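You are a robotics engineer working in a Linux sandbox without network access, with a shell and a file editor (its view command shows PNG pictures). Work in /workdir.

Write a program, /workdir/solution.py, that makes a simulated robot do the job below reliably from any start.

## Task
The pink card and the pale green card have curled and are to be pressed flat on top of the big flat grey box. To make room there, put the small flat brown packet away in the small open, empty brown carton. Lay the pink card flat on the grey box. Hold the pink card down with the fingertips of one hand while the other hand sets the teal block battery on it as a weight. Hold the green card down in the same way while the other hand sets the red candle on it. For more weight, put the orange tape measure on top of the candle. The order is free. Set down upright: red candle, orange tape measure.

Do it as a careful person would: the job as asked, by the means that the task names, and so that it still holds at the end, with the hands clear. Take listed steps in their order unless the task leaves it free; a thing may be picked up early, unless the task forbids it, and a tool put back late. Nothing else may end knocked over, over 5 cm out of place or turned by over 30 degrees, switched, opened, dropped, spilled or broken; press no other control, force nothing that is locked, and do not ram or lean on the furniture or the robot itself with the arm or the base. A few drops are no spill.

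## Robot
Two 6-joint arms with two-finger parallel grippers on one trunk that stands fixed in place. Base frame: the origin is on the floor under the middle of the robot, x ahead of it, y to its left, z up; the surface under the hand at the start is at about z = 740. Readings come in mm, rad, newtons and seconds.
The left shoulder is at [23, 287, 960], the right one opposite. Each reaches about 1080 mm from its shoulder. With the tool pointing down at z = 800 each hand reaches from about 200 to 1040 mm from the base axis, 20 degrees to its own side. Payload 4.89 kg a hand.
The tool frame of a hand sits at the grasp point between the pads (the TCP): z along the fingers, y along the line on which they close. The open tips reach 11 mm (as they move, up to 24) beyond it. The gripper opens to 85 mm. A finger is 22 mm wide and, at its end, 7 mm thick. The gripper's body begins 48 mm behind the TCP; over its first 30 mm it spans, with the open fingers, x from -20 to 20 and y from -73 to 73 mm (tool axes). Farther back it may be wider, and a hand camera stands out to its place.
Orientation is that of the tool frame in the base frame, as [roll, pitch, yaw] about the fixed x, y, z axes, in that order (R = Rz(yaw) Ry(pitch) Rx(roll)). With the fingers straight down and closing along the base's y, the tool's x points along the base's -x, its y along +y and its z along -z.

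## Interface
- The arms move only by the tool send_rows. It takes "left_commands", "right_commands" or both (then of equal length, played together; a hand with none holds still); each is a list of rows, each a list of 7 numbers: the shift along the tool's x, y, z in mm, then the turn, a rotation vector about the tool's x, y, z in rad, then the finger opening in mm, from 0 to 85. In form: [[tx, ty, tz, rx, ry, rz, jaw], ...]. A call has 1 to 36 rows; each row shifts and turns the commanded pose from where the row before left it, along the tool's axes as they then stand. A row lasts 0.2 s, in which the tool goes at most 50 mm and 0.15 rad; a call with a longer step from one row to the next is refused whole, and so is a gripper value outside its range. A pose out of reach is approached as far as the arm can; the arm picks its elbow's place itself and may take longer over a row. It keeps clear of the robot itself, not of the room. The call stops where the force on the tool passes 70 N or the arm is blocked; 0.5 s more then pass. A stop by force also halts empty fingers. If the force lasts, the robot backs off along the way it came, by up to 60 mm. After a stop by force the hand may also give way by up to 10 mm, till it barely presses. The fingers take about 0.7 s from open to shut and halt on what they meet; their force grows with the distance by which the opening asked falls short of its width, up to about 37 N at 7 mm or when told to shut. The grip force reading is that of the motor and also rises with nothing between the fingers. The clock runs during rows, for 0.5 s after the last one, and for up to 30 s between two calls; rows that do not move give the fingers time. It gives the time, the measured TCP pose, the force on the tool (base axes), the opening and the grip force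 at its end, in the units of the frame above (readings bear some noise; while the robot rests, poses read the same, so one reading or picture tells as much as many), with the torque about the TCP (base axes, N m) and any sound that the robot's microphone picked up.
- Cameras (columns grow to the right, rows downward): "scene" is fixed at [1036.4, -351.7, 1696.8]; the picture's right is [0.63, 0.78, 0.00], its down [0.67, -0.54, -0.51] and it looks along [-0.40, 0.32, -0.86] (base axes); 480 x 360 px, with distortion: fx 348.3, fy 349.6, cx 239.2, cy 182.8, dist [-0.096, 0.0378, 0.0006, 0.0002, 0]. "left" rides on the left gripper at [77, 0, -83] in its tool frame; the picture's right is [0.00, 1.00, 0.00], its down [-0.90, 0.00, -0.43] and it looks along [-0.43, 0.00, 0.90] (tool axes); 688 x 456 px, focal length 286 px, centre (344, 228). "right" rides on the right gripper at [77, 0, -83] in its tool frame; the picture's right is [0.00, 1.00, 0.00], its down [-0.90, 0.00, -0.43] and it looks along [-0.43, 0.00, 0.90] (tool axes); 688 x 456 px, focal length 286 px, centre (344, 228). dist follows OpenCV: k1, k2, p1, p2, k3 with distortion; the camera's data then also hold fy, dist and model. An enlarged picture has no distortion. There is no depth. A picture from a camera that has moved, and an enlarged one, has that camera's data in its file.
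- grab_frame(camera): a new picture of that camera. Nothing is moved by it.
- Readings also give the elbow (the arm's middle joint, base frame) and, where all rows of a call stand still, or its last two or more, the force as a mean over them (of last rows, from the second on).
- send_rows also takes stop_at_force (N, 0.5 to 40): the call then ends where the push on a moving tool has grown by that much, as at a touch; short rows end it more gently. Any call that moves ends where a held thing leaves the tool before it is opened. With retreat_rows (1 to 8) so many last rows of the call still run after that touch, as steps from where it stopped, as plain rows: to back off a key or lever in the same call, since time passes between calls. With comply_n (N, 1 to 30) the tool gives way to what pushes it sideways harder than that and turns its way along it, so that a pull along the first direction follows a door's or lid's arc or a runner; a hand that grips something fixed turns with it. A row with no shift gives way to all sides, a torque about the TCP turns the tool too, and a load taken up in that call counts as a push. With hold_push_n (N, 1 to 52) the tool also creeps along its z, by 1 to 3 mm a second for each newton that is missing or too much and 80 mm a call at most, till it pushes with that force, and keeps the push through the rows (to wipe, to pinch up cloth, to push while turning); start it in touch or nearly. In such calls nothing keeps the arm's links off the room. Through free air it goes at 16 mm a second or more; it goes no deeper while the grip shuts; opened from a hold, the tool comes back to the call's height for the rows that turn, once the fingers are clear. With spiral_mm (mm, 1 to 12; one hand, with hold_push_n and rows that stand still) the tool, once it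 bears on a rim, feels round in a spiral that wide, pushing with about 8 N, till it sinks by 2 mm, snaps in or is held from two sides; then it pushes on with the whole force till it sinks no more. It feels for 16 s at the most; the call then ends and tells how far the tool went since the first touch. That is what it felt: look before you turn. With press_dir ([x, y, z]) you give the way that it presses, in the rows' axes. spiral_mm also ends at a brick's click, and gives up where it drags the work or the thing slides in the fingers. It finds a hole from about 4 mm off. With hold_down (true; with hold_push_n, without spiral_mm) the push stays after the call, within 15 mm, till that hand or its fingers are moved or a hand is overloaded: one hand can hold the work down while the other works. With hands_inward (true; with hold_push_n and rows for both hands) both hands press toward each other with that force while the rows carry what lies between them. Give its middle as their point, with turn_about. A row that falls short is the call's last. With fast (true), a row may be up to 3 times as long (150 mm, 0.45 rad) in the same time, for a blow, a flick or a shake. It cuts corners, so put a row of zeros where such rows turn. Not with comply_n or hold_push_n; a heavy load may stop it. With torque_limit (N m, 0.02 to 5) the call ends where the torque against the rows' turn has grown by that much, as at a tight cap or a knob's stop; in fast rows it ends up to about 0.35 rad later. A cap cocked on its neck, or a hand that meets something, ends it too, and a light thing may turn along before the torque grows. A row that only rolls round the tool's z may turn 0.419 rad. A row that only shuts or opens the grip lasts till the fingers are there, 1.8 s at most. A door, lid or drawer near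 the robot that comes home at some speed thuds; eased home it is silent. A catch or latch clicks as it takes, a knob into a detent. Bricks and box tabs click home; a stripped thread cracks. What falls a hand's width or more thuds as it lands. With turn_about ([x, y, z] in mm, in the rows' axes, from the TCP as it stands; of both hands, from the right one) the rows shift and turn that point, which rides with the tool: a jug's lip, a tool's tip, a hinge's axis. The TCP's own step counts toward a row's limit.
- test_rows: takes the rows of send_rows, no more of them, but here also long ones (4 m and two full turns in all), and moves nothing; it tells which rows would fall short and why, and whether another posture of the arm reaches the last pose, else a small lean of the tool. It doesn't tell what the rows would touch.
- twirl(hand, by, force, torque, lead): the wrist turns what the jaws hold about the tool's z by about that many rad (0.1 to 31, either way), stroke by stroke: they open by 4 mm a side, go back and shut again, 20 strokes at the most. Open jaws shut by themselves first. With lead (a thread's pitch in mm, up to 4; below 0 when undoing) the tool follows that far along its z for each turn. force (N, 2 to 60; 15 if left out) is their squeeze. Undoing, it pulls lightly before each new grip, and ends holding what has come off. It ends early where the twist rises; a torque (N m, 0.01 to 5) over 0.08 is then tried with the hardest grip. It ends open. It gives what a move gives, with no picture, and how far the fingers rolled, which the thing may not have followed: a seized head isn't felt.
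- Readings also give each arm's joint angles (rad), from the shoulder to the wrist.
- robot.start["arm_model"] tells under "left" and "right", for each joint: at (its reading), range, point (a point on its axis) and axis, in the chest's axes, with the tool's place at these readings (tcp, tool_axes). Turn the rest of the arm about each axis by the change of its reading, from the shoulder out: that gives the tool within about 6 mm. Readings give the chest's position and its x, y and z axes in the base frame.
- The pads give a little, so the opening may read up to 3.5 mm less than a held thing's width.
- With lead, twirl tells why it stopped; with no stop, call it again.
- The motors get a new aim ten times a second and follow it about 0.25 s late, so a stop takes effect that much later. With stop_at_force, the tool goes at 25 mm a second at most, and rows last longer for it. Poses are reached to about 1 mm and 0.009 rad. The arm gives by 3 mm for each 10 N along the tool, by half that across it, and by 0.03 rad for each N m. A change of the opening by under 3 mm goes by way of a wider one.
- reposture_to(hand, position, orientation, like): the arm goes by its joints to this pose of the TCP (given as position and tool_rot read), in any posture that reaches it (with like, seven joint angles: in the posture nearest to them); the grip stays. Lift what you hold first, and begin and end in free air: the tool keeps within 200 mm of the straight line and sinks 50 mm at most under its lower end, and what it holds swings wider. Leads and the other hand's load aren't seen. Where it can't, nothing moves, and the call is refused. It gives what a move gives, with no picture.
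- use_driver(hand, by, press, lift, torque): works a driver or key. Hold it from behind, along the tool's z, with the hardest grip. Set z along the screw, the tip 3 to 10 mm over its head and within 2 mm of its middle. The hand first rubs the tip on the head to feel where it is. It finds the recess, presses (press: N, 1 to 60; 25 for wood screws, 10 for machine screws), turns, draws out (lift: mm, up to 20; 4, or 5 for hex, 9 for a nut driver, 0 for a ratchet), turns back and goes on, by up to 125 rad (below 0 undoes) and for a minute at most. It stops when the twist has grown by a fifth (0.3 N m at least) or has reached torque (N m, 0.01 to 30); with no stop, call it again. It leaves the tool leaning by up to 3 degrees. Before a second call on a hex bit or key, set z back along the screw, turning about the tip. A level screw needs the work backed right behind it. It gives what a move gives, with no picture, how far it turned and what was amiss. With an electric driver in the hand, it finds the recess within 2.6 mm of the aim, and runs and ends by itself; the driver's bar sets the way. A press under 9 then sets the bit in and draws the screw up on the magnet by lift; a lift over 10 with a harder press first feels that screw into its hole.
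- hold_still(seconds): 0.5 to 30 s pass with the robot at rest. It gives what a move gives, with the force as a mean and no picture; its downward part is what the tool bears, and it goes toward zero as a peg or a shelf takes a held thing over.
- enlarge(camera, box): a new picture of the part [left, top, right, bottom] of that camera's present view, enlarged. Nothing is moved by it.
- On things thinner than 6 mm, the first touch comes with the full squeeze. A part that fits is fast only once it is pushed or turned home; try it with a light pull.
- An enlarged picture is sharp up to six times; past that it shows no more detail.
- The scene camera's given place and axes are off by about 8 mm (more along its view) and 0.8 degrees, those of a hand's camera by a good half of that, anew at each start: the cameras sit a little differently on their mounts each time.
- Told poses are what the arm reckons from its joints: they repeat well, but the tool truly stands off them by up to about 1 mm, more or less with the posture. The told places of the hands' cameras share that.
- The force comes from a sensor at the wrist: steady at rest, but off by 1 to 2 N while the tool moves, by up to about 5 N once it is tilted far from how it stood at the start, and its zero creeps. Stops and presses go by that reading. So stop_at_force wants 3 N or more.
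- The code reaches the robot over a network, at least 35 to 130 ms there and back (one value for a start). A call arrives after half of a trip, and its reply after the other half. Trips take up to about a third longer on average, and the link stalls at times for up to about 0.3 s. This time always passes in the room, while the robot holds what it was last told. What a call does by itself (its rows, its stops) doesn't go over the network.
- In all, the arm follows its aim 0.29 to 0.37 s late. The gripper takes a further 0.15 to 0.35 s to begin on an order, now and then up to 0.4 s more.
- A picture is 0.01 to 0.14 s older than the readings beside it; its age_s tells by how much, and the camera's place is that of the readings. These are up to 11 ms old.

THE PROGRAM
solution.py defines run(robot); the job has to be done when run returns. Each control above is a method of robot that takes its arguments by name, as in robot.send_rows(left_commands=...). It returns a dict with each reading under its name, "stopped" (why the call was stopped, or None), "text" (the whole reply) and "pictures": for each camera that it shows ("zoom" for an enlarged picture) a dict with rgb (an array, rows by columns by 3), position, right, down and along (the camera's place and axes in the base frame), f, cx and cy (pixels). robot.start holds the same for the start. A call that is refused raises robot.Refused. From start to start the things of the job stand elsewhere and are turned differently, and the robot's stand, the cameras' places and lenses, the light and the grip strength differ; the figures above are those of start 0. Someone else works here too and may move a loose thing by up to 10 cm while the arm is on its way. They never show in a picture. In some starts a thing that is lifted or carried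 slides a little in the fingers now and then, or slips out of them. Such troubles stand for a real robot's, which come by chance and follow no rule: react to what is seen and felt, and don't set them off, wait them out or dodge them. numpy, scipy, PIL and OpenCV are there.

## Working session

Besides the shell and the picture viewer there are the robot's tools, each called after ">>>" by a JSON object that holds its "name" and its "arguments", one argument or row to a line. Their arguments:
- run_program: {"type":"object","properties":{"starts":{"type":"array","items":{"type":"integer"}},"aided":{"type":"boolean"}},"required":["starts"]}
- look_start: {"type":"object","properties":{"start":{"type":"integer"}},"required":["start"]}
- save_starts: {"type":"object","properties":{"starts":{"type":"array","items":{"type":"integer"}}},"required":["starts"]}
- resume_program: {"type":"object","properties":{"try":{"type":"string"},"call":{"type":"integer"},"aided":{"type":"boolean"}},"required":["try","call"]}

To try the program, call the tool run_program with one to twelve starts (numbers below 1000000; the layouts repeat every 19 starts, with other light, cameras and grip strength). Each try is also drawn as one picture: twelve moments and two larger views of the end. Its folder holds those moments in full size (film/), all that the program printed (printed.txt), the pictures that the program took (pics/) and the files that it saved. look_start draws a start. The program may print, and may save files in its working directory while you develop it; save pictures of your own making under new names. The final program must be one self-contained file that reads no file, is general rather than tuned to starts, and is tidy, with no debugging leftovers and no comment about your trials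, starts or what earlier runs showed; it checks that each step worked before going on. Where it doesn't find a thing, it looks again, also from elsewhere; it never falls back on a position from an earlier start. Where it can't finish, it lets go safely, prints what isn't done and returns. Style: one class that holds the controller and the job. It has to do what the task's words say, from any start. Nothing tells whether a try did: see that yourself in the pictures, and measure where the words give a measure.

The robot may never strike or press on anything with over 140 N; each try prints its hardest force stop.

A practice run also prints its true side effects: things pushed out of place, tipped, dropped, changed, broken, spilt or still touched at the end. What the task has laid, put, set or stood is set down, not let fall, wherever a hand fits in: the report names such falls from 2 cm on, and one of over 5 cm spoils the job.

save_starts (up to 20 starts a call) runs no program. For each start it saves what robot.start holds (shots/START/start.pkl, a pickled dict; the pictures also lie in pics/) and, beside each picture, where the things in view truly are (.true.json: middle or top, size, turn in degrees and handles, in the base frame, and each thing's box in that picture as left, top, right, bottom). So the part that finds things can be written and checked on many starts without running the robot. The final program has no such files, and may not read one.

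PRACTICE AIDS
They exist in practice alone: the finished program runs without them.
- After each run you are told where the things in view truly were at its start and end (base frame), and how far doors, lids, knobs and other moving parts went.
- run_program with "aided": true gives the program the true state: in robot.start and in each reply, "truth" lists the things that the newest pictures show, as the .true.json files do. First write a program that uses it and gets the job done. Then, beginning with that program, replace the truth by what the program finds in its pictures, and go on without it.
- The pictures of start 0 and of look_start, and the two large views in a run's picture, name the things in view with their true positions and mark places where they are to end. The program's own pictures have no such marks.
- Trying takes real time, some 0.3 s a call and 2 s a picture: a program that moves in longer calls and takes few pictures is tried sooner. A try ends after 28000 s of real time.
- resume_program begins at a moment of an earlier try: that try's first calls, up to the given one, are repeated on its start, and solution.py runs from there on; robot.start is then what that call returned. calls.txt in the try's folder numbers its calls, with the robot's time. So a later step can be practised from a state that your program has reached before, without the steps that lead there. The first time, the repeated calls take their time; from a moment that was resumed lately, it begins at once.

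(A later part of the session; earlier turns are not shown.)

```bash
cd /workdir; sed -n 860,1300p dev/core.py
```

```text
                best = (score[i, j], shift(*middle[:2], height) @ turn(2, yaw) @ shift(steps[i], steps[j]))
        return best[1], best[0]

    def find_carton(self, views):
        """The carton's rim: round a dark brown patch that stays put at the rim's height from every side."""
        xs, ys = np.arange(250, 1100, 10.0), np.arange(-1000, 1000, 10.0)
        laid = [self.overhead(view, self.coloured(view, CARTON_INSIDE), xs, ys, CARTON_RIM) for view in views]
        brown = sum(mask * weight for mask, weight in laid) / (sum(weight for _, weight in laid) + 1e-5)
        peak, rims = cv2.blur(brown, (7, 7)) - cv2.blur(brown, (31, 31)), []
        for _ in range(3):
            i, j = np.unravel_index(peak.argmax(), peak.shape)
            rims.append(self.rectangle(views, CARTON - WALL, CARTON_RIM, (xs[i], ys[j]), 90, deg(np.arange(0, 180, 3))))
            peak[np.hypot(xs[:, None] - xs[i], ys - ys[j]) < 150] = -1
        return max(rims, key=lambda rim: rim[1])

    def find_edge(self, views):
        """Where the table ends toward the robot, to be safe a little nearer: the plainest line across at its height."""
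        xs, ys = np.arange(180, self.front + 60, 2.0), self.centre[1] + np.arange(-600, 500, 4.0)
        laid = [self.overhead(view, np.log(view["rgb"] + np.float32(15)), xs, ys, TABLE) for view in views]
        steps = sum(np.gradient(cv2.blur(image, (15, 3)), axis=0) * weight[..., None] for image, weight in laid)
        return xs[np.median(norm(steps, axis=-1) / (sum(weight for _, weight in laid) + 1e-9), 1).argmax()] - 3

    # ---------------------------------------------------------------- mapping the table

    def calibrate(self, views):
        """Finds how each camera really sits on its hand, from features that several views share."""
        sift, features, pairs = cv2.SIFT_create(900, contrastThreshold=0.015), [], []
        for view in views:
            points, marks = sift.detectAndCompute(cv2.cvtColor(view["rgb"], cv2.COLOR_RGB2GRAY), view["inner"])
            rays = np.array([(p.pt[0] - 0.25, p.pt[1] - 0.25, 1) for p in points]) @ inv(view["lens"]).T
            features.append((rays / norm(rays, axis=1)[:, None], marks))
        told = np.array([view["told"] for view in views])
        for i, j in product(range(len(views)), repeat=2):
            if i < j and 50 < norm(told[i, :3, 3] - told[j, :3, 3]) < 480:
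                pairs += [(i, j, *features[i][0][a.queryIdx], *features[j][0][a.trainIdx])
                          for a, b in cv2.BFMatcher().knnMatch(features[i][1], features[j][1], k=2)
                          if a.distance < 0.7 * b.distance]
        pairs, spread = np.array(pairs), np.array([4, 4, 4, 0.007, 0.007, 0.007])

        def mounts(x):
            return {hand: screw(six * spread) for hand, six in zip(SIDE, x.reshape(2, 6))}

        def misfit(x, pairs):
            mount = mounts(x)
            first, second = (told @ np.array([mount[view["hand"]] for view in views]))[pairs[:, :2].T.astype(int)]
            a, b = (first[:, :3, :3] @ pairs[:, 2:5, None])[..., 0], (second[:, :3, :3] @ pairs[:, 5:, None])[..., 0]
            across_a, across_b = (np.cross(first[:, :3, 3] - second[:, :3, 3], ray) for ray in (a, b))
            return views[0]["lens"][0, 0] * (across_a * b).sum(1) / np.sqrt((across_a ** 2 + across_b ** 2).sum(1))

        x = np.zeros(12)
        for limit in (5.0, 1.5):
            good = pairs[np.abs(misfit(x, pairs)) < limit]
            x = least_squares(lambda x: np.r_[misfit(x, good), 1.5 * x], x, loss="soft_l1", f_scale=0.5).x
        self.mount = mounts(x)
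        for view in views:
            view["pose"] = view["told"] @ self.mount[view["hand"]]

    @staticmethod
    def depth_points(view, neighbours):
        """Points in space for the pixels of a view that its neighbours match at one depth only."""
        def small(image):
            return cv2.resize(image, None, fx=0.5, fy=0.5, interpolation=cv2.INTER_AREA)

        def mean(image):
            return cv2.blur(image, (5, 5))

        lens = np.array([[0.5, 0, -0.25], [0, 0.5, -0.25], [0, 0, 1]]) @ view["lens"]
        (image, usable), *rest = [(np.sqrt(small(v["rgb"].astype(np.float32).mean(2)) + 4), small(v["inner"]))
                                  for v in [view] + neighbours]
        average = mean(image)
        variance = mean(image * image) - average ** 2 + 0.01
        nearness = np.linspace(1 / 1500, 1 / 150, 110)
        match, count = np.zeros((2, len(nearness)) + image.shape, np.float32)
        for neighbour, (other, valid) in zip(neighbours, rest):
            between = inv(neighbour["pose"]) @ view["pose"]
            for k, near in enumerate(nearness):
                plane = lens @ (between[:3, :3] + np.outer(between[:3, 3], (0, 0, near))) @ inv(lens)
                warped, seen = (cv2.warpPerspective(source, plane, image.shape[::-1], flags=kind | cv2.WARP_INVERSE_MAP)
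                                for source, kind in ((other, cv2.INTER_LINEAR), (valid, cv2.INTER_NEAREST)))
                level = mean(warped)
                alike = 2 * (mean(warped * image) - level * average) / (mean(warped * warped) - level ** 2 + variance)
                match[k] += seen * np.maximum(alike, 0)
                count[k] += seen
        match /= np.maximum(count, 2)
        v, u = np.nonzero((match[1:-1].max(0) > 0.6) & (usable > 0))
        curves = match[:, v, u]
        k = curves[1:-1].argmax(0) + 1
        before, best, after = (curves[k + d, np.arange(len(k))] for d in (-1, 0, 1))
        sure = best - (curves * (np.abs(np.arange(len(nearness))[:, None] - k) > 3)).max(0) > 0.06
        between = np.clip((after - before) / np.maximum(2 * (2 * best - before - after), 1e-6), -0.5, 0.5)
        near = nearness[k] + between * (nearness[1] - nearness[0])
        return place(view["pose"], np.c_[u, v, np.ones(len(u))] @ inv(lens).T / near[:, None])[sure]

    def point_cloud(self, views):
        """Points above the table on which at least three views agree."""
        clouds = []
        for view in views:
            same = [v for v in views if v is not view and v["hand"] == view["hand"]]
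            same.sort(key=lambda v: norm(v["pose"][:3, 3] - view["pose"][:3, 3]))
            points = self.depth_points(view, same[:4])
            cells = (points - MAP_ORIGIN) / MAP_CELL
            clouds.append(points[((cells > 1.5) & (cells < np.subtract(MAP_SHAPE, (1, 1, 8)))).all(1)])
        points = np.vstack(clouds)
        points = points[sum(cKDTree(cloud).query(points, distance_upper_bound=8)[0] < 8 for cloud in clouds) >= 3]
        return points[cKDTree(points).query(points, k=[12], distance_upper_bound=15)[0][:, 0] < 15]

    def carton_walls(self, points):
        """The carton's walls in its own frame, and each open flap as a plate from the rim to the edge seen over it."""
        local, walls = place(inv(self.carton), points), []
        for quarter in range(4):
            long, across = CARTON[:2] if quarter % 2 == 0 else CARTON[1::-1]
            rim = turn(2, quarter * np.pi / 2) @ shift(0, (across - WALL) / 2)
            walls.append((rim @ shift(z=-CARTON[2] / 2), (long, WALL, CARTON[2])))
            x, y, z = place(inv(rim), local).T
            over = (np.abs(x) < long / 2 - 25) & (np.abs(y - 15) < 30) & (z > 40) & (z < 130)
            if over.sum() > long:
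                out, up = np.median(y[over]), np.median(z[over]) + 5
                flap = rim @ shift(0, out / 2, up / 2) @ turn(0, -np.arctan2(out, up))
                walls.append((flap, (long, 8, np.hypot(out, up))))
        return walls

    def build_map(self, points):
        """Keeps the box and the carton as shapes, and all that is no thing of the job as a distance field.

        What is too low to tell from shadows is kept only as a density of litter.
        """
        self.walls = self.carton_walls(points)
        known = [(self.box @ shift(z=-BOX[2] / 2 - 10), BOX, 24), (self.box, (*BOX[:2] - 30, 50), 18),
                 (self.carton @ shift(z=-CARTON[2] / 2), CARTON, 24)]
        known += [(self.carton @ pose, size, 20) for pose, size in self.walls]
        known += [(pose, THINGS[name]["size"], 24) for name, pose in self.at.items() if name != "pink card"]
        if "pink card" in self.at:
            known.append((self.at["pink card"] @ shift(self.raised_end() * 75), (30, 120, 160), 16))
        for pose, size, margin in known:
            points = points[box_distance(points, pose, size) > margin]
        cells = np.round((points - MAP_ORIGIN) / MAP_CELL).astype(int)
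        count = np.zeros(MAP_SHAPE)
        np.add.at(count, tuple(cells.T), 1)
        self.litter = ndimage.uniform_filter(count[..., :6].sum(2), 3)
        count[..., :5] = 0
        low = np.arange(MAP_SHAPE[2]) * MAP_CELL < 135
        count[low & (27 * ndimage.uniform_filter(count, 3) < 55)] = 0
        count[~low & (19 ** 2 * ndimage.uniform_filter(count[..., ~low].sum(2), 19) < 105)[..., None]] = 0
        cluster = ndimage.label(count, np.ones((3, 3, 3)))[0]
        weight = np.bincount(cluster.ravel(), count.ravel())
        cells = np.argwhere(weight[cluster] >= np.where(low, 200, 45))
        heights = np.full(MAP_SHAPE[:2], -1)
        np.maximum.at(heights, (cells[:, 0], cells[:, 1]), cells[:, 2])
        tall = ndimage.grey_dilation(np.where(heights * MAP_CELL > 280, heights, -1), 3)
        for bridge in ((19, 1), (1, 19)):
            heights = np.maximum(heights, ndimage.grey_erosion(ndimage.grey_closing(tall, bridge), 3))
        squared = np.where(heights * MAP_CELL > 220, ndimage.grey_dilation(heights, 9), -1)
        heights = np.maximum(heights, ndimage.grey_dilation(squared, 3))
        self.clutter = MAP_CELL * ndimage.distance_transform_edt(np.arange(MAP_SHAPE[2]) > heights[..., None])

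    def move_both(self, goals):
        """Takes both arms at once to postures high over the table."""
        count = max(len(self.sample(hand, [self.joints(hand), q], 42.0)) for hand, q in goals.items()) + 1
        stopped = self.send({hand: self.links(hand, np.linspace(self.joints(hand), q, count)[1:])[-1]
                             for hand, q in goals.items()})
        if stopped:
            raise RuntimeError(f"the arms were stopped while looking round ({stopped})")

    def look_round(self):
        """Takes overlapping pictures of the whole work area from above."""
        views, aside = [], 60 * np.sin(self.rounds * np.array([2.0, 4.5]))
        self.rounds += 1
        for x, y, z, tilt, yaw in SURVEY:
            goals = {}
            for hand, side in SIDE.items():
                home = np.array([300, side * SHOULDER[1], z])
                spot = np.r_[(x, side * y) + aside + (self.centre - (435, 0)) * (0.6, 0.7), z]
                spots = home + np.linspace(1, 0, 30)[:, None] * (spot - home)
                q = self.solve(hand, shift(*spots.T) @ pointing(side * deg(yaw), deg(tilt)))
                goals[hand] = q[np.argmax(q[:, 2] > 0.45)]
            if self.clutter is not None and not views:
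                for hand, q in goals.items():
                    self.travel(hand, q)
            self.move_both(goals)
            views += self.glance()
        return views

    def get_bearings(self):
        """Raises the hands and takes the middle of the work area from a first look."""
        self.move_both({hand: self.solve(hand, shift(z=1250 - self.tool(hand)[2, 3]) @ self.tool(hand))
                        for hand in SIDE})
        views = self.glance()
        for view in views:
            self.balance(view["hand"], [view])
        self.centre = np.array([450.0, np.mean([self.tool(hand)[1, 3] for hand in SIDE])])
        if self.locate("pink card", views):
            self.centre = self.at["pink card"][:2, 3] + (0, 100)

    def survey(self):
        """Calibrates the cameras, finds everything and maps the clutter."""
        if self.clutter is None:
            self.get_bearings()
        self.understand(self.look_round())

    def understand(self, views):
        for hand in SIDE:
            self.balance(hand, [view for view in views if view["hand"] == hand])
        self.calibrate(views)
        known, self.at, self.box = self.at, {}, None
        on_top = [name for name in ("green card", "packet") if self.locate(name, views)]
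        near, reach = (self.at[on_top[0]][:2, 3], 170) if on_top else (self.centre + (250, 0), 350)
        self.box, box_score = self.rectangle(views, BOX, BOX_TOP, near, reach, deg(np.arange(0, 180, 1.5)))
        self.at = {name: known[name] for name in self.done if name in known}
        for name in THINGS:
            if name not in self.done:
                self.locate(name, views)
        self.front = min([pose[0, 3] for pose in (self.box, *self.at.values())]) - 20
        self.edge = self.find_edge(views)
        self.carton, carton_score = self.find_carton(views)
        self.build_map(self.point_cloud(views))
        if min(box_score, carton_score) < 0.35:
            raise RuntimeError("the box or the carton cannot be made out")

    # ---------------------------------------------------------------- looking again

    def glance(self):
        return [self.snap(hand) for hand in SIDE]

    def watch(self, point, hand=None, busy=None, unlike=(), distance=230.0):
        """Aims a free hand's camera at a point, from another side than the views in unlike; returns the hand.

        With busy, the postures that the other arm is about to take, that arm is left alone.
        """
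        yaw, tilt, far = combinations(deg(np.arange(0, 360, 30)), deg([-45, -25, 0, 25, 45]), [1.0, 1.5])
        poses = shift(*point) @ pointing(yaw, tilt) @ shift(-50, 0, -CAMERA[2] - far * distance)
        rays = place(poses, [CAMERA])[:, 0] - point
        sight = np.full((len(rays), 5, 4), 15.0)
        sight[..., :3] = point + np.linspace(0.3, 0.9, 5)[:, None] * rays[:, None]
        rays /= norm(rays, axis=1)[:, None]
        penalty = far - rays[:, 2] + 2.0 * (np.min(self.room(sight), (0, 2)) < 0)
        for view in unlike:
            earlier = view["pose"][:3, 3] - point
            penalty += 2 * np.exp(-norm(rays - earlier / norm(earlier), axis=1) / 0.4)
        others = None
        if busy is not None:
            others = np.vstack([*bulky(self.balls(OTHER[hand], np.asarray(busy))), self.body(OTHER[hand])])
            penalty += 2.0 * (ball_distance(sight, others).min(1) < 0)
        options = [(*option, eye) for eye in ([hand] if hand else SIDE) if not self.held[eye]
                   for option in self.rate(eye, poses[None], 85.0, penalty, others=others, spare=20.0)[:3]]
        for _, _, q, eye in sorted(options, key=COST):
            if busy is None or self.route(eye, q[0], search=False) is not None:
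                self.jaw[eye] = 85.0
                self.travel(eye, q[0], alone=busy is not None)
                return eye
        return None

    def find(self, name, enough=0.45):
        """Looks from several sides where a thing was last seen, then from farther off, then everywhere.

        Returns the views that it was found in.
        """
        views, merit = [], 0.0
        for distance in (230.0, 210.0, 310.0, 400.0) if name in self.at else ():
            if merit < enough:
                hand = self.watch(self.at[name][:3, 3], unlike=views, distance=distance)
                views += [self.snap(hand)] if hand else self.glance()
                merit = self.track(name, views, trust=0.01)
        if not merit and not any(self.held.values()):
            self.at.pop(name, None)
            views = self.look_round()
            merit = self.locate(name, views)
        if not merit:
            raise RuntimeError(f"the {name} cannot be found")
        return views

    def confirm(self, *names):
        """Corrects the poses of things from where the cameras stand, or else looks for them."""
        views = self.glance()
        for name in names:
            if name not in self.at or not self.track(name, views):
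                self.find(name, enough=0.25)

    def settle(self, look):
        """Looks, and again for as long as something is seen to move; returns how far things have moved or tipped."""
        def layout():
            return np.array([(*pose[:2, 3], 20 * pose[2, 2]) for pose in (self.box, self.carton, *self.at.values())])

        first = latest = layout()
        for _ in range(8):
            look()
            earlier, latest = latest, layout()
            if norm(latest - earlier, axis=1).max() < 5:
                break
            self.reading.update(self.robot.hold_still(seconds=0.6))
        return norm(latest - first, axis=1).max()

    def silhouette(self, view, solids):
        """The pixels that some boxes cover."""
        mask, cube = np.zeros_like(view["free"]), np.array(list(product((-0.5, 0.5), repeat=3)))
        for pose, size in solids:
            pixels, depths = self.project(view, place(pose, cube * size))
            if depths.min() > 10:
                cv2.fillConvexPoly(mask, cv2.convexHull(pixels.astype(np.int32)), 1)
        return mask > 0

    def carton_pixels(self, view, pose, margin=0):
        """The pixels that the carton covers in a pose."""
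        parts = [(shift(z=-CARTON[2] / 2), CARTON), *self.walls]
        return self.silhouette(view, [(pose @ part, np.add(size, 2 * margin)) for part, size in parts])

    def track_carton(self, view):
        """Slides the carton's shape over the brown in a view and fits its rim, to see whether it has been moved."""
        def cover(pose):
            return brown[self.carton_pixels(view, pose)].sum()

        brown = self.coloured(view, CARDBOARD) - 0.5 * view["free"]
        for name, pose in self.loads().items():
            brown[self.silhouette(view, [(pose, THINGS[name]["size"])])] = 0
        pose = max(self.carton @ shift(*combinations(*[np.arange(-100, 101, 20)] * 2)), key=cover)
        for step in (12, 12, 12, 8, 8, 4, 4, 2, 2):
            x, y, yaw = combinations(*[(0, -step, step)] * 3)
            pose = max(pose @ shift(x, y) @ turn(2, yaw / 120), key=cover)
        yaws = np.arctan2(pose[1, 0], pose[0, 0]) + deg(np.arange(-6, 7))
        rim, score = self.rectangle([view], CARTON - WALL, CARTON_RIM, pose[:3, 3], 12, yaws)
        pose = rim if score > 0.55 else pose
        if norm(pose[:3, 3] - self.carton[:3, 3]) > 15:
            self.carton = pose

    def track_box(self, hand, busy):
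        """Looks at the box with a free hand. If the green card on it has moved, the box may have gone along."""
        middle, known, views = self.box[:3, 3], self.at["green card"][:3, 3], []
        for distance in (280.0, 330.0, 380.0):
            self.watch(middle, hand, busy=busy, unlike=views, distance=distance)
            views.append(self.snap(hand))
            if self.track("green card", views) and norm(self.at["green card"][:3, 3] - known) < 10:
                return views
        yaw, carried = np.arctan2(self.box[1, 0], self.box[0, 0]), middle + self.at["green card"][:3, 3] - known
        stayed = self.rectangle(views, BOX, BOX_TOP, middle, 6, yaw + deg(np.arange(-2, 3)))[1]
        pose, went = self.rectangle(views, BOX, BOX_TOP, carried, 30, yaw + deg(np.arange(-18, 19, 1.5)))
        if went > stayed + 0.05:
            self.box = pose
        return views

    def check_grasp(self, hand, views):
        """Corrects where the held thing sits between the fingers, if it has plainly slid or swung."""
        (name, grasp), tool, best = self.held[hand], self.tool(hand), -0.1
        for spread, margin in (((1, 2, 1, 0, 0, 0), 0.1), ((10, 2, 25, 0, 0, 0), 0.07), ((10, 2, 25, 0, 0.3, 0), 0.12)):
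            merit, pose = self.fit(name, views, tool @ inv(grasp), spread, tool[:3, :3], 15.0)
            if merit > best + margin:
                best, self.held[hand] = merit, (name, inv(pose) @ tool)
            best = max(best, 0)

    # ---------------------------------------------------------------- choosing grips and landings

    def raised_end(self):
        """Which way along the pink card its higher end lies."""
        return 1.0 if self.at["pink card"][2, 0] > 0 else -1.0

    def lies_flat(self, name):
        """Whether a thing is the pink card and lies so low and level that no finger gets under it."""
        return name == "pink card" and min(abs(self.at[name][2, 3] - level) for level in (TABLE, BOX_TOP)) < 5

    def pinches(self):
        """Ways to pinch the pink card by a corner that is raised or overhangs, with the pads flat on it."""
        name, size = "pink card", THINGS["pink card"]["size"]
        ends, wider = ([-1, 1], 35) if self.lies_flat(name) else ([self.raised_end()], 0)
        end, corner, slant, roll = combinations(ends, [-1, 1], deg(np.arange(-wider, 81 + wider, 5)), [-1, 1])
        tips = shift(end * (size[0] / 2 - 12), corner * (size[1] / 2 - 11), 0.5)
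        axes = pointing(np.pi / 2 * (1 + end) + end * corner * slant, deg(91)) @ turn(2, roll * np.pi / 2)
        under = place(self.at[name] @ tips, [(0, 0, -6)])
        free = self.room(np.insert(under, 3, 5, -1), self.without(name))[1][:, 0] > 0
        return tips @ axes @ shift(z=-fingertip(0)), np.zeros(len(end)), np.where(free, 0.3 * abs(slant - 0.5), np.inf)

    def grips(self, name):
        """Ways to grip a thing: tool poses in its frame, the widths gripped, and costs.

        On a fallen thing the fingertips stay short of the side that it will be set on.
        """
        if name == "pink card":
            return self.pinches()
        level, size = stance(name, self.at[name])
        tilts = np.arange(-60, 61, 10 if name == "packet" else 7.5)
        yaws = np.arange(0, 360, {"candle": 10, "packet": 180}.get(name, 90))
        yaw, tilt, higher, along = combinations(yaws, deg(tilts), [4, 14, 22] if THINGS[name]["size"][2] > 30 else [0],
                                                [-30, 0, 30] if name == "packet" else [0])
        width, depth = np.where(np.abs(yaw % 180 - 90) > 30, size[1], size[0]), min(size[2] / 2, 12)
        cost = 0.5 * np.abs(tilt) + 0.5 * (width > size[:2].min()) + (higher / 22) ** 2 / 2
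        if not level[2, 2]:
            cost[(yaw % 90 > 0) | (higher > 4)] = np.inf
            higher = 17 * (width == THINGS["candle"]["size"][2])
        height = np.maximum(3 + depth * np.cos(tilt) + FINGER_HALF_WIDTH * np.abs(np.sin(tilt)) - size[2] / 2, higher)
        beyond = 3 + depth * np.abs(np.sin(tilt)) + FINGER_HALF_WIDTH * np.cos(tilt) - (size[:2].sum() - width) / 2
        along = along - np.sign(tilt) * np.maximum(beyond, 0) * (level[2, 2] < 1)
        tips = level @ turn(2, deg(yaw)) @ shift(along, 0, height) @ pointing(0, tilt) @ shift(z=depth)
        return tips @ shift(z=-fingertip(width.clip(0, 85))), width, cost

    def opening(self, width):
        """How wide the fingers stand as they come to a thing or leave it."""
        return min(width + 25.0 / self.daring, 85.0) if width else 25.0

    def pick_ways(self, name):
        """For each grip, the tool's poses before the thing, on it, and with it lifted.

        At a card that lies flat the fingers slope down, and it swings in line with them as it is lifted.
        """
        grip, lift = self.at[name] @ self.grips(name)[0], 55.0
        if self.lies_flat(name):
            slope = turn(0, np.sign(grip[:, 2, 1]) * deg(28))
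            grip, lift = grip @ shift(z=fingertip(0)) @ slope @ shift(z=-fingertip(0)), 110.0
        return np.array([grip @ shift(z=-way_in(name)), grip, shift(z=lift) @ grip])

    def choose_pick(self, name, plan_put):
        """The hand, grip and postures that serve best both for picking a thing up and for putting it down."""
        grasps, widths, penalty = self.grips(name)
        ways, options = self.pick_ways(name), []
        for hand, width in product(SIDE, np.unique(widths)):
            rated = self.rate(hand, ways, self.opening(width), np.where(widths == width, penalty, np.inf),
                              things=self.without(name), touch=not width and not self.lies_flat(name))
            options += [(*option, hand) for option in rated]
        best, puts = (np.inf, None), {}
        for cost, option, q, hand in sorted(options, key=COST):
            if cost + min(puts.values(), default=0) / 2 > best[0] - 0.3 and best[1]:
                break
            hold = inv(grasps[option])[:3, 2 if name in BASES else 0:]
            key = (hand, q[0, 4] > 0, widths[option], *hold.round(2).ravel())
            if key not in puts:
                puts[key] = plan_put(hand, grasps[option], widths[option], q[-1])[0]
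            if cost + puts[key] < best[0]:
                best = (cost + puts[key], (hand, option, q))
        return best[1]

    @staticmethod
    def put_ways(targets, grasp, lift, way_out):
        """For each target pose of a thing, the tool's poses over it, on the way down, at it and drawn back."""
        down = targets @ grasp
        return np.array([shift(z=lift) @ down, shift(z=lift / 2) @ down, down, down @ shift(z=-way_out)])

    def carton_ways(self, grasp):
        """The packet is too long to lie across the carton and the hand too wide for the other way: it leans.

        Its foot goes close to the wall that it points at, so that its head comes to rest under the rim.
        """
        yaw, slope, lean, along = combinations(deg([-90, 90]), deg([48, 53, 58]), deg(np.arange(-24, 25, 6)),
                                               [-30, -18, 0, 18, 30])
        free_end_down = turn(1, slope) @ turn(2, np.pi * (grasp[0, 3] > 0))
        foot = CARTON[1] / 2 - WALL - 4 - place(free_end_down, corners("packet"))[..., 0].max(1)
```

```bash
cd /workdir; sed -n 1300,1816p dev/core.py | head -c 29500
```

```text
        foot = CARTON[1] / 2 - WALL - 4 - place(free_end_down, corners("packet"))[..., 0].max(1)
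        targets = shift(along) @ turn(1, lean) @ turn(2, yaw) @ shift(foot) @ free_end_down
        lowest = place(targets, corners("packet"))[..., 2].min(1)
        targets = self.carton @ shift(z=WALL - CARTON[2] - lowest) @ targets
        ways = self.put_ways(targets, grasp, 125.0, 90.0)
        ways[0] = self.carton @ shift(0, -16 * np.sign(yaw)) @ inv(self.carton) @ ways[0]
        return ways, 2 * np.abs(slope - deg(53)) + 2.5 * np.abs(lean) + np.abs(along) / 200

    def card_margin(self, pose, things):
        """How far a card in a pose (or in many) stays within the edges of the box and clear of things."""
        outline = place(pose, lattice("pink card")[2::5])
        margin = (BOX[:2] / 2 - np.abs(place(inv(self.box), outline)[..., :2])).min((-2, -1))
        for name, where in things.items():
            margin = np.minimum(margin, box_distance(outline, where, np.add(THINGS[name]["size"], (0, 0, 40))).min(-1))
        return margin

    def card_ways(self, grasp):
        """The tool's poses over a place on the box, with the far edge down, the near edge let down, and drawn back.

        For each way that the card may be turned, the two best free places are kept.
        """
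        xs, ys = np.arange(-90, 91, 30), np.arange(-60, 61, 30)
        x, y, yaw, pitch = combinations(xs, ys, deg(np.arange(0, 360, 15)), deg([25, 33]))
        spots = self.box @ shift(x, y, 0.5) @ turn(2, yaw)
        flat, margin = spots @ grasp, self.card_margin(spots, self.without("pink card"))
        penalty = np.exp(-margin / 15) + 2 * (pitch - pitch.min()) + spots[:, 0, 3] / 600
        penalty = np.where(margin > 10, penalty, np.inf).reshape(len(xs) * len(ys), -1)
        np.put_along_axis(penalty, penalty.argsort(0)[2:], np.inf, 0)
        up, reach = np.sign(grasp[2, 1]), place(inv(grasp), corners("pink card"))[:, 2].max()
        tilted = flat @ shift(z=reach) @ turn(0, up * pitch) @ shift(z=-reach)
        lowest = place(tilted @ inv(grasp), corners("pink card"))[..., 2].min(1)
        tilted = shift(z=BOX_TOP + 1.5 - lowest) @ tilted
        tips = flat @ shift(z=fingertip(0))
        tips[:, 2, 3] = BOX_TOP + 8
        steep = turn(0, up * deg(50)) @ shift(0, up * 10, -fingertip(20))
        clear = tips @ shift(z=-32) @ steep
        ways = np.array([shift(z=45.0) @ tilted, tilted, tips @ steep, clear, shift(z=60.0) @ clear])
        return ways, penalty.ravel()

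    def stack_ways(self, name, grasp, base, along=0.0):
        """Ways to stand a thing on another, turned any way, this far along it from its middle."""
        spot = self.at[base] @ shift(along, 0, (THINGS[base]["size"][2] + THINGS[name]["size"][2]) / 2)
        return self.put_ways(spot @ turn(2, deg(np.arange(0, 360, 15))), grasp, 45.0, way_in(name)), 0.0

    def parking(self, name):
        """A function that gives, for a grasp, the ways to set a thing aside on a free part of the box.

        It goes upright or else nearer to that, turned handily for the next grip; at need it goes back as it lay.
        """
        lying, others = {**self.origin, **self.at}[name], self.without(name)
        x, y, yaw = combinations(np.arange(-105, 106, 35), np.arange(-90, 91, 45), deg(np.arange(0, 360, 30)))
        spots, size = self.box @ shift(x, y) @ turn(2, yaw), np.array(THINGS[name]["size"])
        crowded = np.full(len(spots), name == "pink card")
        for other, pose in others.items():
            crowded |= box_distance(spots[:, :3, 3], pose, THINGS[other]["size"]) < norm(size[:2]) / 2
        stances = [np.eye(4)] if lying[2, 2] > 0.5 else [np.eye(4), lying]
        if lying[2, 2] < -0.5:
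            stances += [turn(0, np.pi / 2), turn(0, -np.pi / 2)]
        targets = np.vstack([spots[~crowded] @ shift(z=sides[2] / 2) @ level.T
                             for level, sides in (stance(name, pose) for pose in stances)])
        top = targets[:, 2, 2].round()
        side = np.where(top, targets[:, :2, 1].T, targets[:, :2, 2].T)
        grips = shift(*targets[:, :3, 3].T + [[0], [0], [20]]) @ pointing(np.arctan2(*-side[::-1]), deg(52))
        regrip = np.where(top < 1, 8.0, 0.0)
        for hand, roll in product(SIDE, (0, np.pi)):
            ways = np.array([grips @ shift(z=-way_in(name)), grips]) @ turn(2, roll)
            for cost, option, _ in self.rate(hand, ways, 70.0, np.where(top < 1, 0, np.inf), things=others):
                regrip[option] = min(regrip[option], cost)
        penalty = np.r_[10 * (1 - top) + regrip, np.inf if name in self.at else 40]
        return lambda grasp: (self.put_ways(np.vstack([targets, [lying]]), grasp, 55.0, way_in(name)), penalty)

    def press_ways(self, card, end):
        """Ways to set the shut fingertips on one end of a card: over it, and just short of it."""
        tilts = deg([-60, -50, -45, -40, -30, 30, 40, 45])
        yaw, tilt, across = combinations(deg(np.arange(0, 360, 5)), tilts, [-27, 0, 27])
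        spot = self.at[card] @ shift(end * (THINGS[card]["size"][0] / 2 - 16), across, THINGS[card]["size"][2] / 2)
        touch = spot @ pointing(yaw, tilt) @ shift(-FINGER_HALF_WIDTH * np.sign(tilt), 0, -fingertip(0))
        return np.array([shift(z=50.0) @ touch, shift(z=6.0) @ touch]), 0.3 * np.abs(tilt) + np.abs(across) / 60

    def drag_ways(self, name, track):
        """Ways to draw a thing along a track under the shut fingertips: over it, on it, moved, and drawn up.

        A tall thing is touched behind its middle, so that it does not tip.
        """
        level, size = stance(name, self.at[name])
        yaw, tilt, along = combinations(deg(np.arange(0, 360, 15)), deg(np.arange(-45, 46, 15)), [-1, 0, 1])
        spots = self.at[name] @ level @ shift(*np.outer(size[:2] - size[:2].min(), along / 2), size[2] / 2)
        behind = shift(*-0.3 * size[:2].min() * (size[2] > 40) * track[-1] / norm(track[-1]))
        touch = shift(*spots[:, :3, 3].T) @ pointing(yaw, tilt)
        touch = behind @ touch @ shift(-FINGER_HALF_WIDTH * np.sign(tilt), 0, -fingertip(0))
        steps = [shift(z=50.0), *shift(*track[np.linspace(0, len(track) - 1, 4, dtype=int)].T), shift(*track[-1], 50.0)]
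        backed = spots[:, 0, 3] + track[:, 0].min() > self.edge + 15
        return np.array([step @ touch for step in steps]), np.where(backed, np.abs(tilt) + np.abs(along) / 2, np.inf)

    def tracks(self, name):
        """Runs of level shifts along which a thing can slide, the shortest and clearest first.

        Only the card may brush things with its ends, and go out over the table's edge till its middle is near that.
        """
        pose, cells = self.at[name], np.transpose(combinations(*[np.arange(-30, 31)] * 2))
        outline, middle, card = place(pose, lattice(name)), len(cells) // 2, self.lies_flat(name)
        limit = min((self.edge + 17 if card else self.front) - pose[0, 3], 0)
        shifts = np.maximum(10.0 * cells, (limit, -np.inf))
        points = outline * (1, 1, 0) + np.insert(shifts, 2, outline[:, 2].min() + 20, 1)[:, None]
        gaps = np.min(self.room(np.insert(points, 3, 0, -1), self.without(name)), 0)
        touching = gaps < min(gaps[middle].min() - 3, 5)
        litter = ndimage.map_coordinates(self.litter, ((points - MAP_ORIGIN) / MAP_CELL).T[:2], order=1)
        firm = norm(lattice(name), axis=1) < (35 if card else np.inf)
        blocked = touching[:, firm].any(1) | (10 * cells[:, 0] <= limit - 10)
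        costs = np.where(blocked, np.inf, 1 + ((litter / 5) ** 4).mean(0) + 100 * touching.mean(1))
        a, b = cKDTree(cells).query_pairs(1.5, output_type="ndarray").T
        graph = coo_matrix(((costs[a] + costs[b]) * norm(cells[a] - cells[b], axis=1), (a, b)), (len(cells),) * 2)
        totals, before = dijkstra(graph, directed=False, indices=middle, return_predecessors=True)
        for end in totals.argsort()[1:np.isfinite(totals).sum()]:
            track = [end]
            while track[0] != middle:
                track.insert(0, before[track[0]])
            if shifts[end, 0] == limit if card and not self.on_box(pose[:3, 3]) else not (cells[end] % 3).any():
                yield shifts[track]

    def choose_drag(self, name, good):
        """The first track that brings a thing to a good place, and the hand, option and postures for it."""
        pose = self.at[name]
        for track in self.tracks(name):
            self.at[name] = shift(*track[-1]) @ pose
            arrived, self.at[name] = good(), pose
            if arrived:
                poses, penalty = self.drag_ways(name, track)
                options = [(cost, hand, *way) for hand in SIDE
                           for cost, *way in self.rate(hand, poses, 0.0, penalty, things=self.without(name))[:1]]
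                if options:
                    return track, *min(options, key=COST)[1:]
        return ()

    def plan_put(self, name, ways, hand, grasp, width, after=None, others=None):
        """The best of the ways to put a thing down: its cost, option and postures."""
        poses, penalty = ways(grasp)
        gap = self.opening(width) if width else 20.0
        rated = self.rate(hand, poses, gap, penalty, after, haste=0.3, things=self.without(name), others=others)
        return rated[0] if rated else (np.inf, None, None)

    def plan_weighting(self, name, hand, grasp, width, after=None):
        """The best way for one hand to hold a card down and the other to set a weight on it.

        Returns the cost, the end that is held, the holding hand's option and postures, and the other's postures.
        """
        card, best = BASES[name], (np.inf,)
        waiting = bulky(self.balls(hand, after))[SHOULDER_END:]
        for end in (-1, 1):
            poses, _ = self.stack_ways(name, grasp, card, -12.0 * end)
            puts = self.rate(hand, poses, self.opening(width), 0.0, after, things=self.without(name))
            if not puts:
                continue
            presses, penalty = self.press_ways(card, end)
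            holds = self.rate(OTHER[hand], presses, 0.0, penalty, things={**self.at, name: poses[2, 0] @ inv(grasp)})
            if not holds:
                continue
            holds = holds[:100] + holds[100::len(holds) // 200 + 1]
            costs, _, postures = map(np.array, zip(*holds))
            holding = bulky(self.balls(OTHER[hand], postures[:, -1], 0.0))[:, SHOULDER_END:-PADS]
            costs += 1.0 * (ball_distance(holding, waiting).min(1) < 40)
            for cost, option, q in puts[:10]:
                working = bulky(self.balls(hand, q[[0, 2, 3]], self.opening(width)))[:, SHOULDER_END:-PADS]
                load = place(poses[:2, option] @ inv(grasp), corners(name)).reshape(-1, 3)
                load = np.c_[load, np.full(len(load), 12 / self.daring ** 2 - 22)]
                apart = ball_distance(holding, np.vstack([*working, load])).min(1)
                total = np.where(apart > 22, cost + costs + 2 * np.exp((12 - apart) / 14), np.inf)
                if total.min() < best[0]:
                    best = (total.min(), end, *holds[total.argmin()][1:], q)
        return best

    # ---------------------------------------------------------------- handling things

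    def approach(self, choose, ways, look, alone=False):
        """Goes to where the best way begins and looks, till what is seen no longer shifts that way much.

        Less room is accepted only where no roomy way exists. Returns the hand, the option and its corrected poses.
        """
        for _ in range(4):
            for self.daring in DARING:
                choice = choose()
                if choice:
                    break
            else:
                raise RuntimeError("there is no clear way to do the next step")
            hand, option, q = choice
            self.travel(hand, q[0], then=q, alone=alone)
            moved = self.settle(partial(look, hand, q))
            poses = ways()[:, option]
            off = inv(self.tool(hand)) @ poses[0]
            if moved < 10 and norm(off[:3, 3]) < 16 and np.trace(off[:3, :3]) > 2.95:
                self.reach(hand, poses[0], 10.0)
                return hand, option, poses
        raise RuntimeError("things do not stay where they were seen")

    def take(self, name, plan_put, look=None):
        """Picks a thing up, unless it is in a hand already; returns that hand.

        A thing that no single roomy grip can bring to its place is set aside first and gripped anew.
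        One that no grip fits is first drawn clear.
        """
        for hand, load in self.held.items():
            if load and load[0] == name:
                return hand
        if name not in self.at:
            self.find(name)
        for _ in range(3 if name != "pink card" or self.lies_flat(name) else 0):
            self.daring = DARING[1]
            if self.choose_pick(name, plan_put):
                break
            self.daring, aside = DARING[-1], partial(self.plan_put, name, self.parking(name))
            grippable = name != "pink card" and self.choose_pick(name, aside)
            if grippable:
                self.put_back(self.pick(name, aside))
            else:
                self.drag(name, partial(self.choose_pick, name, lambda *_: (0,)))
            self.find(name)
            if grippable and self.at[name][2, 2] > 0.5:
                break
        return self.pick(name, plan_put, look)

    def pick(self, name, plan_put, look=None):
        """Grips a thing in a way that suits where it is to go, and lifts it; returns the hand."""
        def choose():
            choice = self.choose_pick(name, plan_put)
            if choice:
                self.jaw[choice[0]] = self.opening(self.grips(name)[1][choice[1]])
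            return choice

        hand, option, (before, grip, lifted) = self.approach(
            choose, lambda: self.pick_ways(name), look or (lambda *_: self.confirm(name)))
        grasp, width, _ = (part[option] for part in self.grips(name))
        stopped = self.line(hand, grip, 5.0, stop_at_force=7) or self.set_jaw(hand, width - 15)
        if stopped or not self.gripping(hand) or not -6 < self.gap(hand) - width < 12:
            self.snags[hand].append(self.joints(hand))
            self.set_jaw(hand, self.opening(width))
            self.line(hand, before)
            raise RuntimeError(f"the {name} was not gripped ({stopped or 'the fingers closed on something else'})")
        self.done.discard(name)
        self.origin[name] = self.at.pop(name)
        self.held[hand] = (name, grasp @ inv(grip) @ self.tool(hand))
        self.reach(hand, lifted, 12.0)
        return hand

    def drag(self, name, good):
        """Draws a thing with the shut fingertips to the nearest place that passes a test."""
        plan = []

        def choose():
            plan[:] = self.choose_drag(name, good)
            if plan:
                self.jaw[plan[1]] = 0.0
            return plan[1:]

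        hand, _, (_, touch, *_) = self.approach(choose, lambda: self.drag_ways(name, plan[0])[0],
                                                lambda *_: self.confirm(name))
        try:
            self.hold_down(hand, touch, plan[0])
        finally:
            self.at[name] = shift(*self.tool(hand)[:2, 3] - touch[:2, 3]) @ self.at[name]
            self.line(hand, shift(z=50.0) @ self.tool(hand))

    def touch_down(self, hand, goal, early=12.0, late=8.0):
        """Lowers the tool till it feels a surface about where the goal is; returns how high above it, or None."""
        stopped = self.line(hand, shift(z=early) @ goal, 5.0, stop_at_force=6)
        stopped = stopped or self.line(hand, shift(z=-late) @ goal, 1.5, stop_at_force=4)
        return self.tool(hand)[2, 3] - goal[2, 3] if stopped else None

    def release(self, hand, opening):
        name, grasp = self.held[hand]
        self.at[name], self.held[hand] = self.tool(hand) @ inv(grasp), None
        self.done.add(name)
        self.set_jaw(hand, opening)

    def set_down(self, hand, poses):
        """Lowers the held thing till it stands, lets go and draws back."""
        over, _, down, back = poses
        name = self.held[hand][0]
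        height = self.touch_down(hand, down, late=22.0)
        if height is None or height > 22:
            self.line(hand, over)
            raise RuntimeError(f"the {name} met {'nothing' if height is None else 'something'} on its way down")
        self.release(hand, self.opening(self.gap(hand)))
        self.at[name] = down @ inv(self.tool(hand)) @ self.at[name]
        self.reach(hand, shift(z=max(height, 0)) @ back, 12.0)

    def carry(self, hand, ways, look, others=None):
        """Brings the held thing over the best place for it; returns the poses that lead on from there."""
        name = self.held[hand][0]

        def choose():
            width = self.gap(hand) if self.jaw[hand] else 0.0
            cost, option, q = self.plan_put(name, ways, hand, self.held[hand][1], width, others=others)
            return (hand, option, q) if cost < np.inf else None

        return self.approach(choose, lambda: ways(self.held[hand][1])[0], look, alone=others is not None)[2]

    def hold_down(self, hand, touch, track=((0, 0),)):
        """Presses the fingertips on what lies under them, draws them along a level track, and keeps that push."""
        height = self.touch_down(hand, touch, early=8.0)
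        if height is None or abs(height) > 7:
            raise RuntimeError("the fingertips did not come down where they should")
        self.send({hand: shift(*np.r_[np.zeros((5, 2)), track].T) @ self.tool(hand)}, hold_push_n=7, hold_down=True,
                  press_dir=(-self.tool(hand)[2, :3]).tolist())

    def put_back(self, hand):
        """Sets the held thing aside or, failing that, on whatever lies under it."""
        def look(*_):
            self.check_grasp(hand, self.glance())

        name = self.held[hand][0]
        self.attempt(lambda: self.set_down(hand, self.carry(hand, self.parking(name), look)))
        if self.held[hand]:
            start = self.tool(hand)
            self.line(hand, shift(z=TABLE - start[2, 3]) @ start, 5.0, stop_at_force=5)
            self.release(hand, 85.0)
            self.line(hand, shift(z=100.0) @ self.tool(hand))
        self.done.discard(name)

    # ---------------------------------------------------------------- the job

    def stow_packet(self):
        """Leans the packet in the carton, and sees that the carton stands round it."""
        def look(hand, _):
            self.track_carton(self.snap(hand))

        if not self.in_carton():
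            hand = self.take("packet", partial(self.plan_put, "packet", self.carton_ways))
            self.set_down(hand, self.carry(hand, self.carton_ways, look))
            look(hand, None)
        if not self.in_carton():
            self.done.discard("packet")
            raise RuntimeError("the packet is not in the carton")
        self.done.add("packet")
        del self.at["packet"]

    def lay_card(self):
        """Pinches the pink card by a free corner and lets it down on the box, far edge first.

        If it lies on the box already, it is only slid to where it has room.
        """
        name, views = "pink card", []

        def look_at_card(hand, q):
            known = self.at[name]
            self.watch(known[:3, 3], OTHER[hand], busy=q, unlike=views)
            views.append(self.snap(OTHER[hand]))
            if self.track(name, views[-1:]) and norm(self.at[name][:3, 3] - known[:3, 3]) > 18:
                views[:] = self.find(name)
            else:
                self.track(name, views)

        def look_at_box(hand, q):
            self.check_grasp(hand, self.track_box(OTHER[hand], q))

        if "green card" not in self.at:
            self.find("green card")
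        if name in self.at or not any(self.held.values()):
            views += self.find(name)
            if self.lies_flat(name) and self.on_box(self.at[name][:3, 3]):
                self.done.add(name)
                if not self.in_place(name):
                    self.drag(name, lambda: self.card_margin(self.at[name], self.without(name)) > 8)
                    self.find(name)
                return
        hand = self.take(name, partial(self.plan_put, name, self.card_ways), look_at_card)
        _, tilted, lowered, clear, away = self.carry(hand, self.card_ways, look_at_box)
        self.line(hand, tilted, 4.0, stop_at_force=4)
        self.release(hand, 20.0)
        for pose in (lowered, clear):
            self.line(hand, pose, 4.0, stop_at_force=6)
        self.at[name] = shift(*self.at[name][:2, 3], BOX_TOP + 1) @ turn(2, np.arctan2(*self.at[name][1::-1, 0]))
        self.reach(hand, away)
        self.find(name, enough=0.25)

    def weight_card(self, name):
        """One hand holds a card down at one end while the other sets a weight on it."""
        card, plan = BASES[name], []

        def choose():
            plan[:] = self.plan_weighting(name, hand, self.held[hand][1], self.gap(hand))
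            self.jaw[holder] = 0.0
            return (holder, *plan[2:4]) if plan[0] < np.inf else None

        def look(*_):
            self.check_grasp(hand, self.glance())

        if card not in self.at:
            self.find(card)
        hand = self.take(name, partial(self.plan_weighting, name))
        holder = OTHER[hand]
        _, _, (over, near) = self.approach(choose, lambda: self.press_ways(card, plan[1])[0],
                                           lambda *_: self.confirm(card))
        if not self.due(name):
            raise RuntimeError(f"the {card} no longer lies where it should")
        pressed = self.at[card]
        try:
            self.hold_down(holder, shift(z=-6.0) @ near)
            self.set_down(hand, self.carry(hand, lambda grasp: self.stack_ways(name, grasp, card, -12.0 * plan[1]),
                                           look, self.body(holder)))
        finally:
            self.line(holder, shift(z=15.0) @ near, 8.0)
        self.confirm(name, card)
        if norm(self.at[card][:2, 3] - pressed[:2, 3]) > 15:
            self.done.discard(name)
            raise RuntimeError(f"the {card} was not under the fingertips")

    def top_candle(self):
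        """Stands the tape measure on the candle, while the other hand's camera looks on."""
        name = "tape measure"

        def ways(grasp):
            return self.stack_ways(name, grasp, "candle")

        def look(hand, q):
            self.watch(self.at["candle"][:3, 3] + (0, 0, 50), OTHER[hand], busy=q)
            views = self.glance()
            self.check_grasp(hand, views)
            if not self.track("candle", views):
                self.find("candle", enough=0.1)
            if not self.in_place("candle"):
                raise RuntimeError("the candle no longer stands on the green card")

        hand = self.take(name, partial(self.plan_put, name, ways))
        self.set_down(hand, self.carry(hand, ways, look))
        self.confirm(name)

    def in_carton(self, margin=-5.0):
        """Whether the packet's last known place is within the carton."""
        inside = self.carton @ shift(z=-CARTON[2] / 2)
        return "packet" in self.at and box_distance(self.at["packet"][:3, 3], inside, CARTON) < margin

    def stands(self, name):
        """Whether a weight was last seen standing upright on the thing that it belongs on."""
        base = BASES[name]
        if name not in self.at or base not in self.at:
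            return False
        pose, under = inv(self.at[base]) @ self.at[name], np.array(THINGS[base]["size"]) / 2
        return (pose[2, 2] > 0.95 and abs(place(pose, corners(name))[:, 2].min() - under[2]) < 7
                and (np.abs(pose[:2, 3]) < under[:2] - 14).all())

    def in_place(self, name):
        """Whether a thing was brought to its place in the way asked and was last seen there."""
        if name in BASES:
            return name in self.done and self.stands(name) and self.in_place(BASES[name])
        if name == "packet":
            return name in self.done and name not in self.at
        if name not in self.at or np.abs(place(self.at[name], corners(name))[:, 2] - BOX_TOP).max() > 5:
            return False
        cards = {card: pose for card, pose in self.without(name).items() if card == "green card"}
        return name == "green card" or name in self.done and self.card_margin(self.at[name], cards) > -8

    def due(self, name):
        """Whether a thing has yet to be brought to its place, that place is ready, and nothing stands on the thing."""
        ready = name not in ("battery", "tape measure") or self.in_place(BASES[name])
        return ready and not self.in_place(name) and not any(BASES[top] == name and self.stands(top) for top in BASES)

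    def inspect(self):
        """Draws the hands back and looks at everything on the box."""
        for hand in SIDE:
            self.make_way(hand)
        self.watch(self.box[:3, 3], distance=300.0)
        self.confirm(*[name for name in self.at if self.in_place(name)])

    def attempt(self, step):
        """Runs a step; tells whether it came to its end."""
        try:
            step()
        except (RuntimeError, LookupError, ValueError, self.robot.Refused) as trouble:
            print(trouble)
            return False
        return True

    def let_go(self, keep=None):
        """Puts back whatever the hands hold, but for one thing."""
        for hand, load in self.held.items():
            if load and load[0] != keep:
                self.put_back(hand)

    def work_on(self, name, step, tries):
        """One try at a step. Each failure makes the next try start from farther back."""
        self.let_go(keep=name if tries < 2 else None)
        if tries == 3:
            self.survey()
        if tries and name in self.at:
            self.find(name, enough=0.8)
        if self.due(name):
            step()

    def do_job(self):
        steps = {"packet": self.stow_packet,
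                 "pink card": self.lay_card,
                 "battery": partial(self.weight_card, "battery"),
                 "candle": partial(self.weight_card, "candle"),
                 "tape measure": self.top_candle}
        tries, inspected = dict.fromkeys(steps, 0), False
        surveyed = any(self.attempt(self.survey) for _ in range(3))
        while surveyed:
            due = [name for name in steps if self.due(name) and tries[name] < TRIES]
            due.sort(key=lambda name: tries[name] >= TRIES - 2)
            if due:
                self.attempt(partial(self.work_on, due[0], steps[due[0]], tries[due[0]]))
                tries[due[0]] += 1
            elif inspected:
                break
            else:
                self.attempt(self.let_go)
                self.attempt(self.inspect)
            inspected = not due
        for hand in SIDE if surveyed else ():
            self.attempt(partial(self.make_way, hand))
        missing = [name for name in steps if not self.in_place(name)]
        print("Not in place: " + ", ".join(missing) if missing else "The job is done.")


def run(robot):
    CardPresser(robot).do_job()
```

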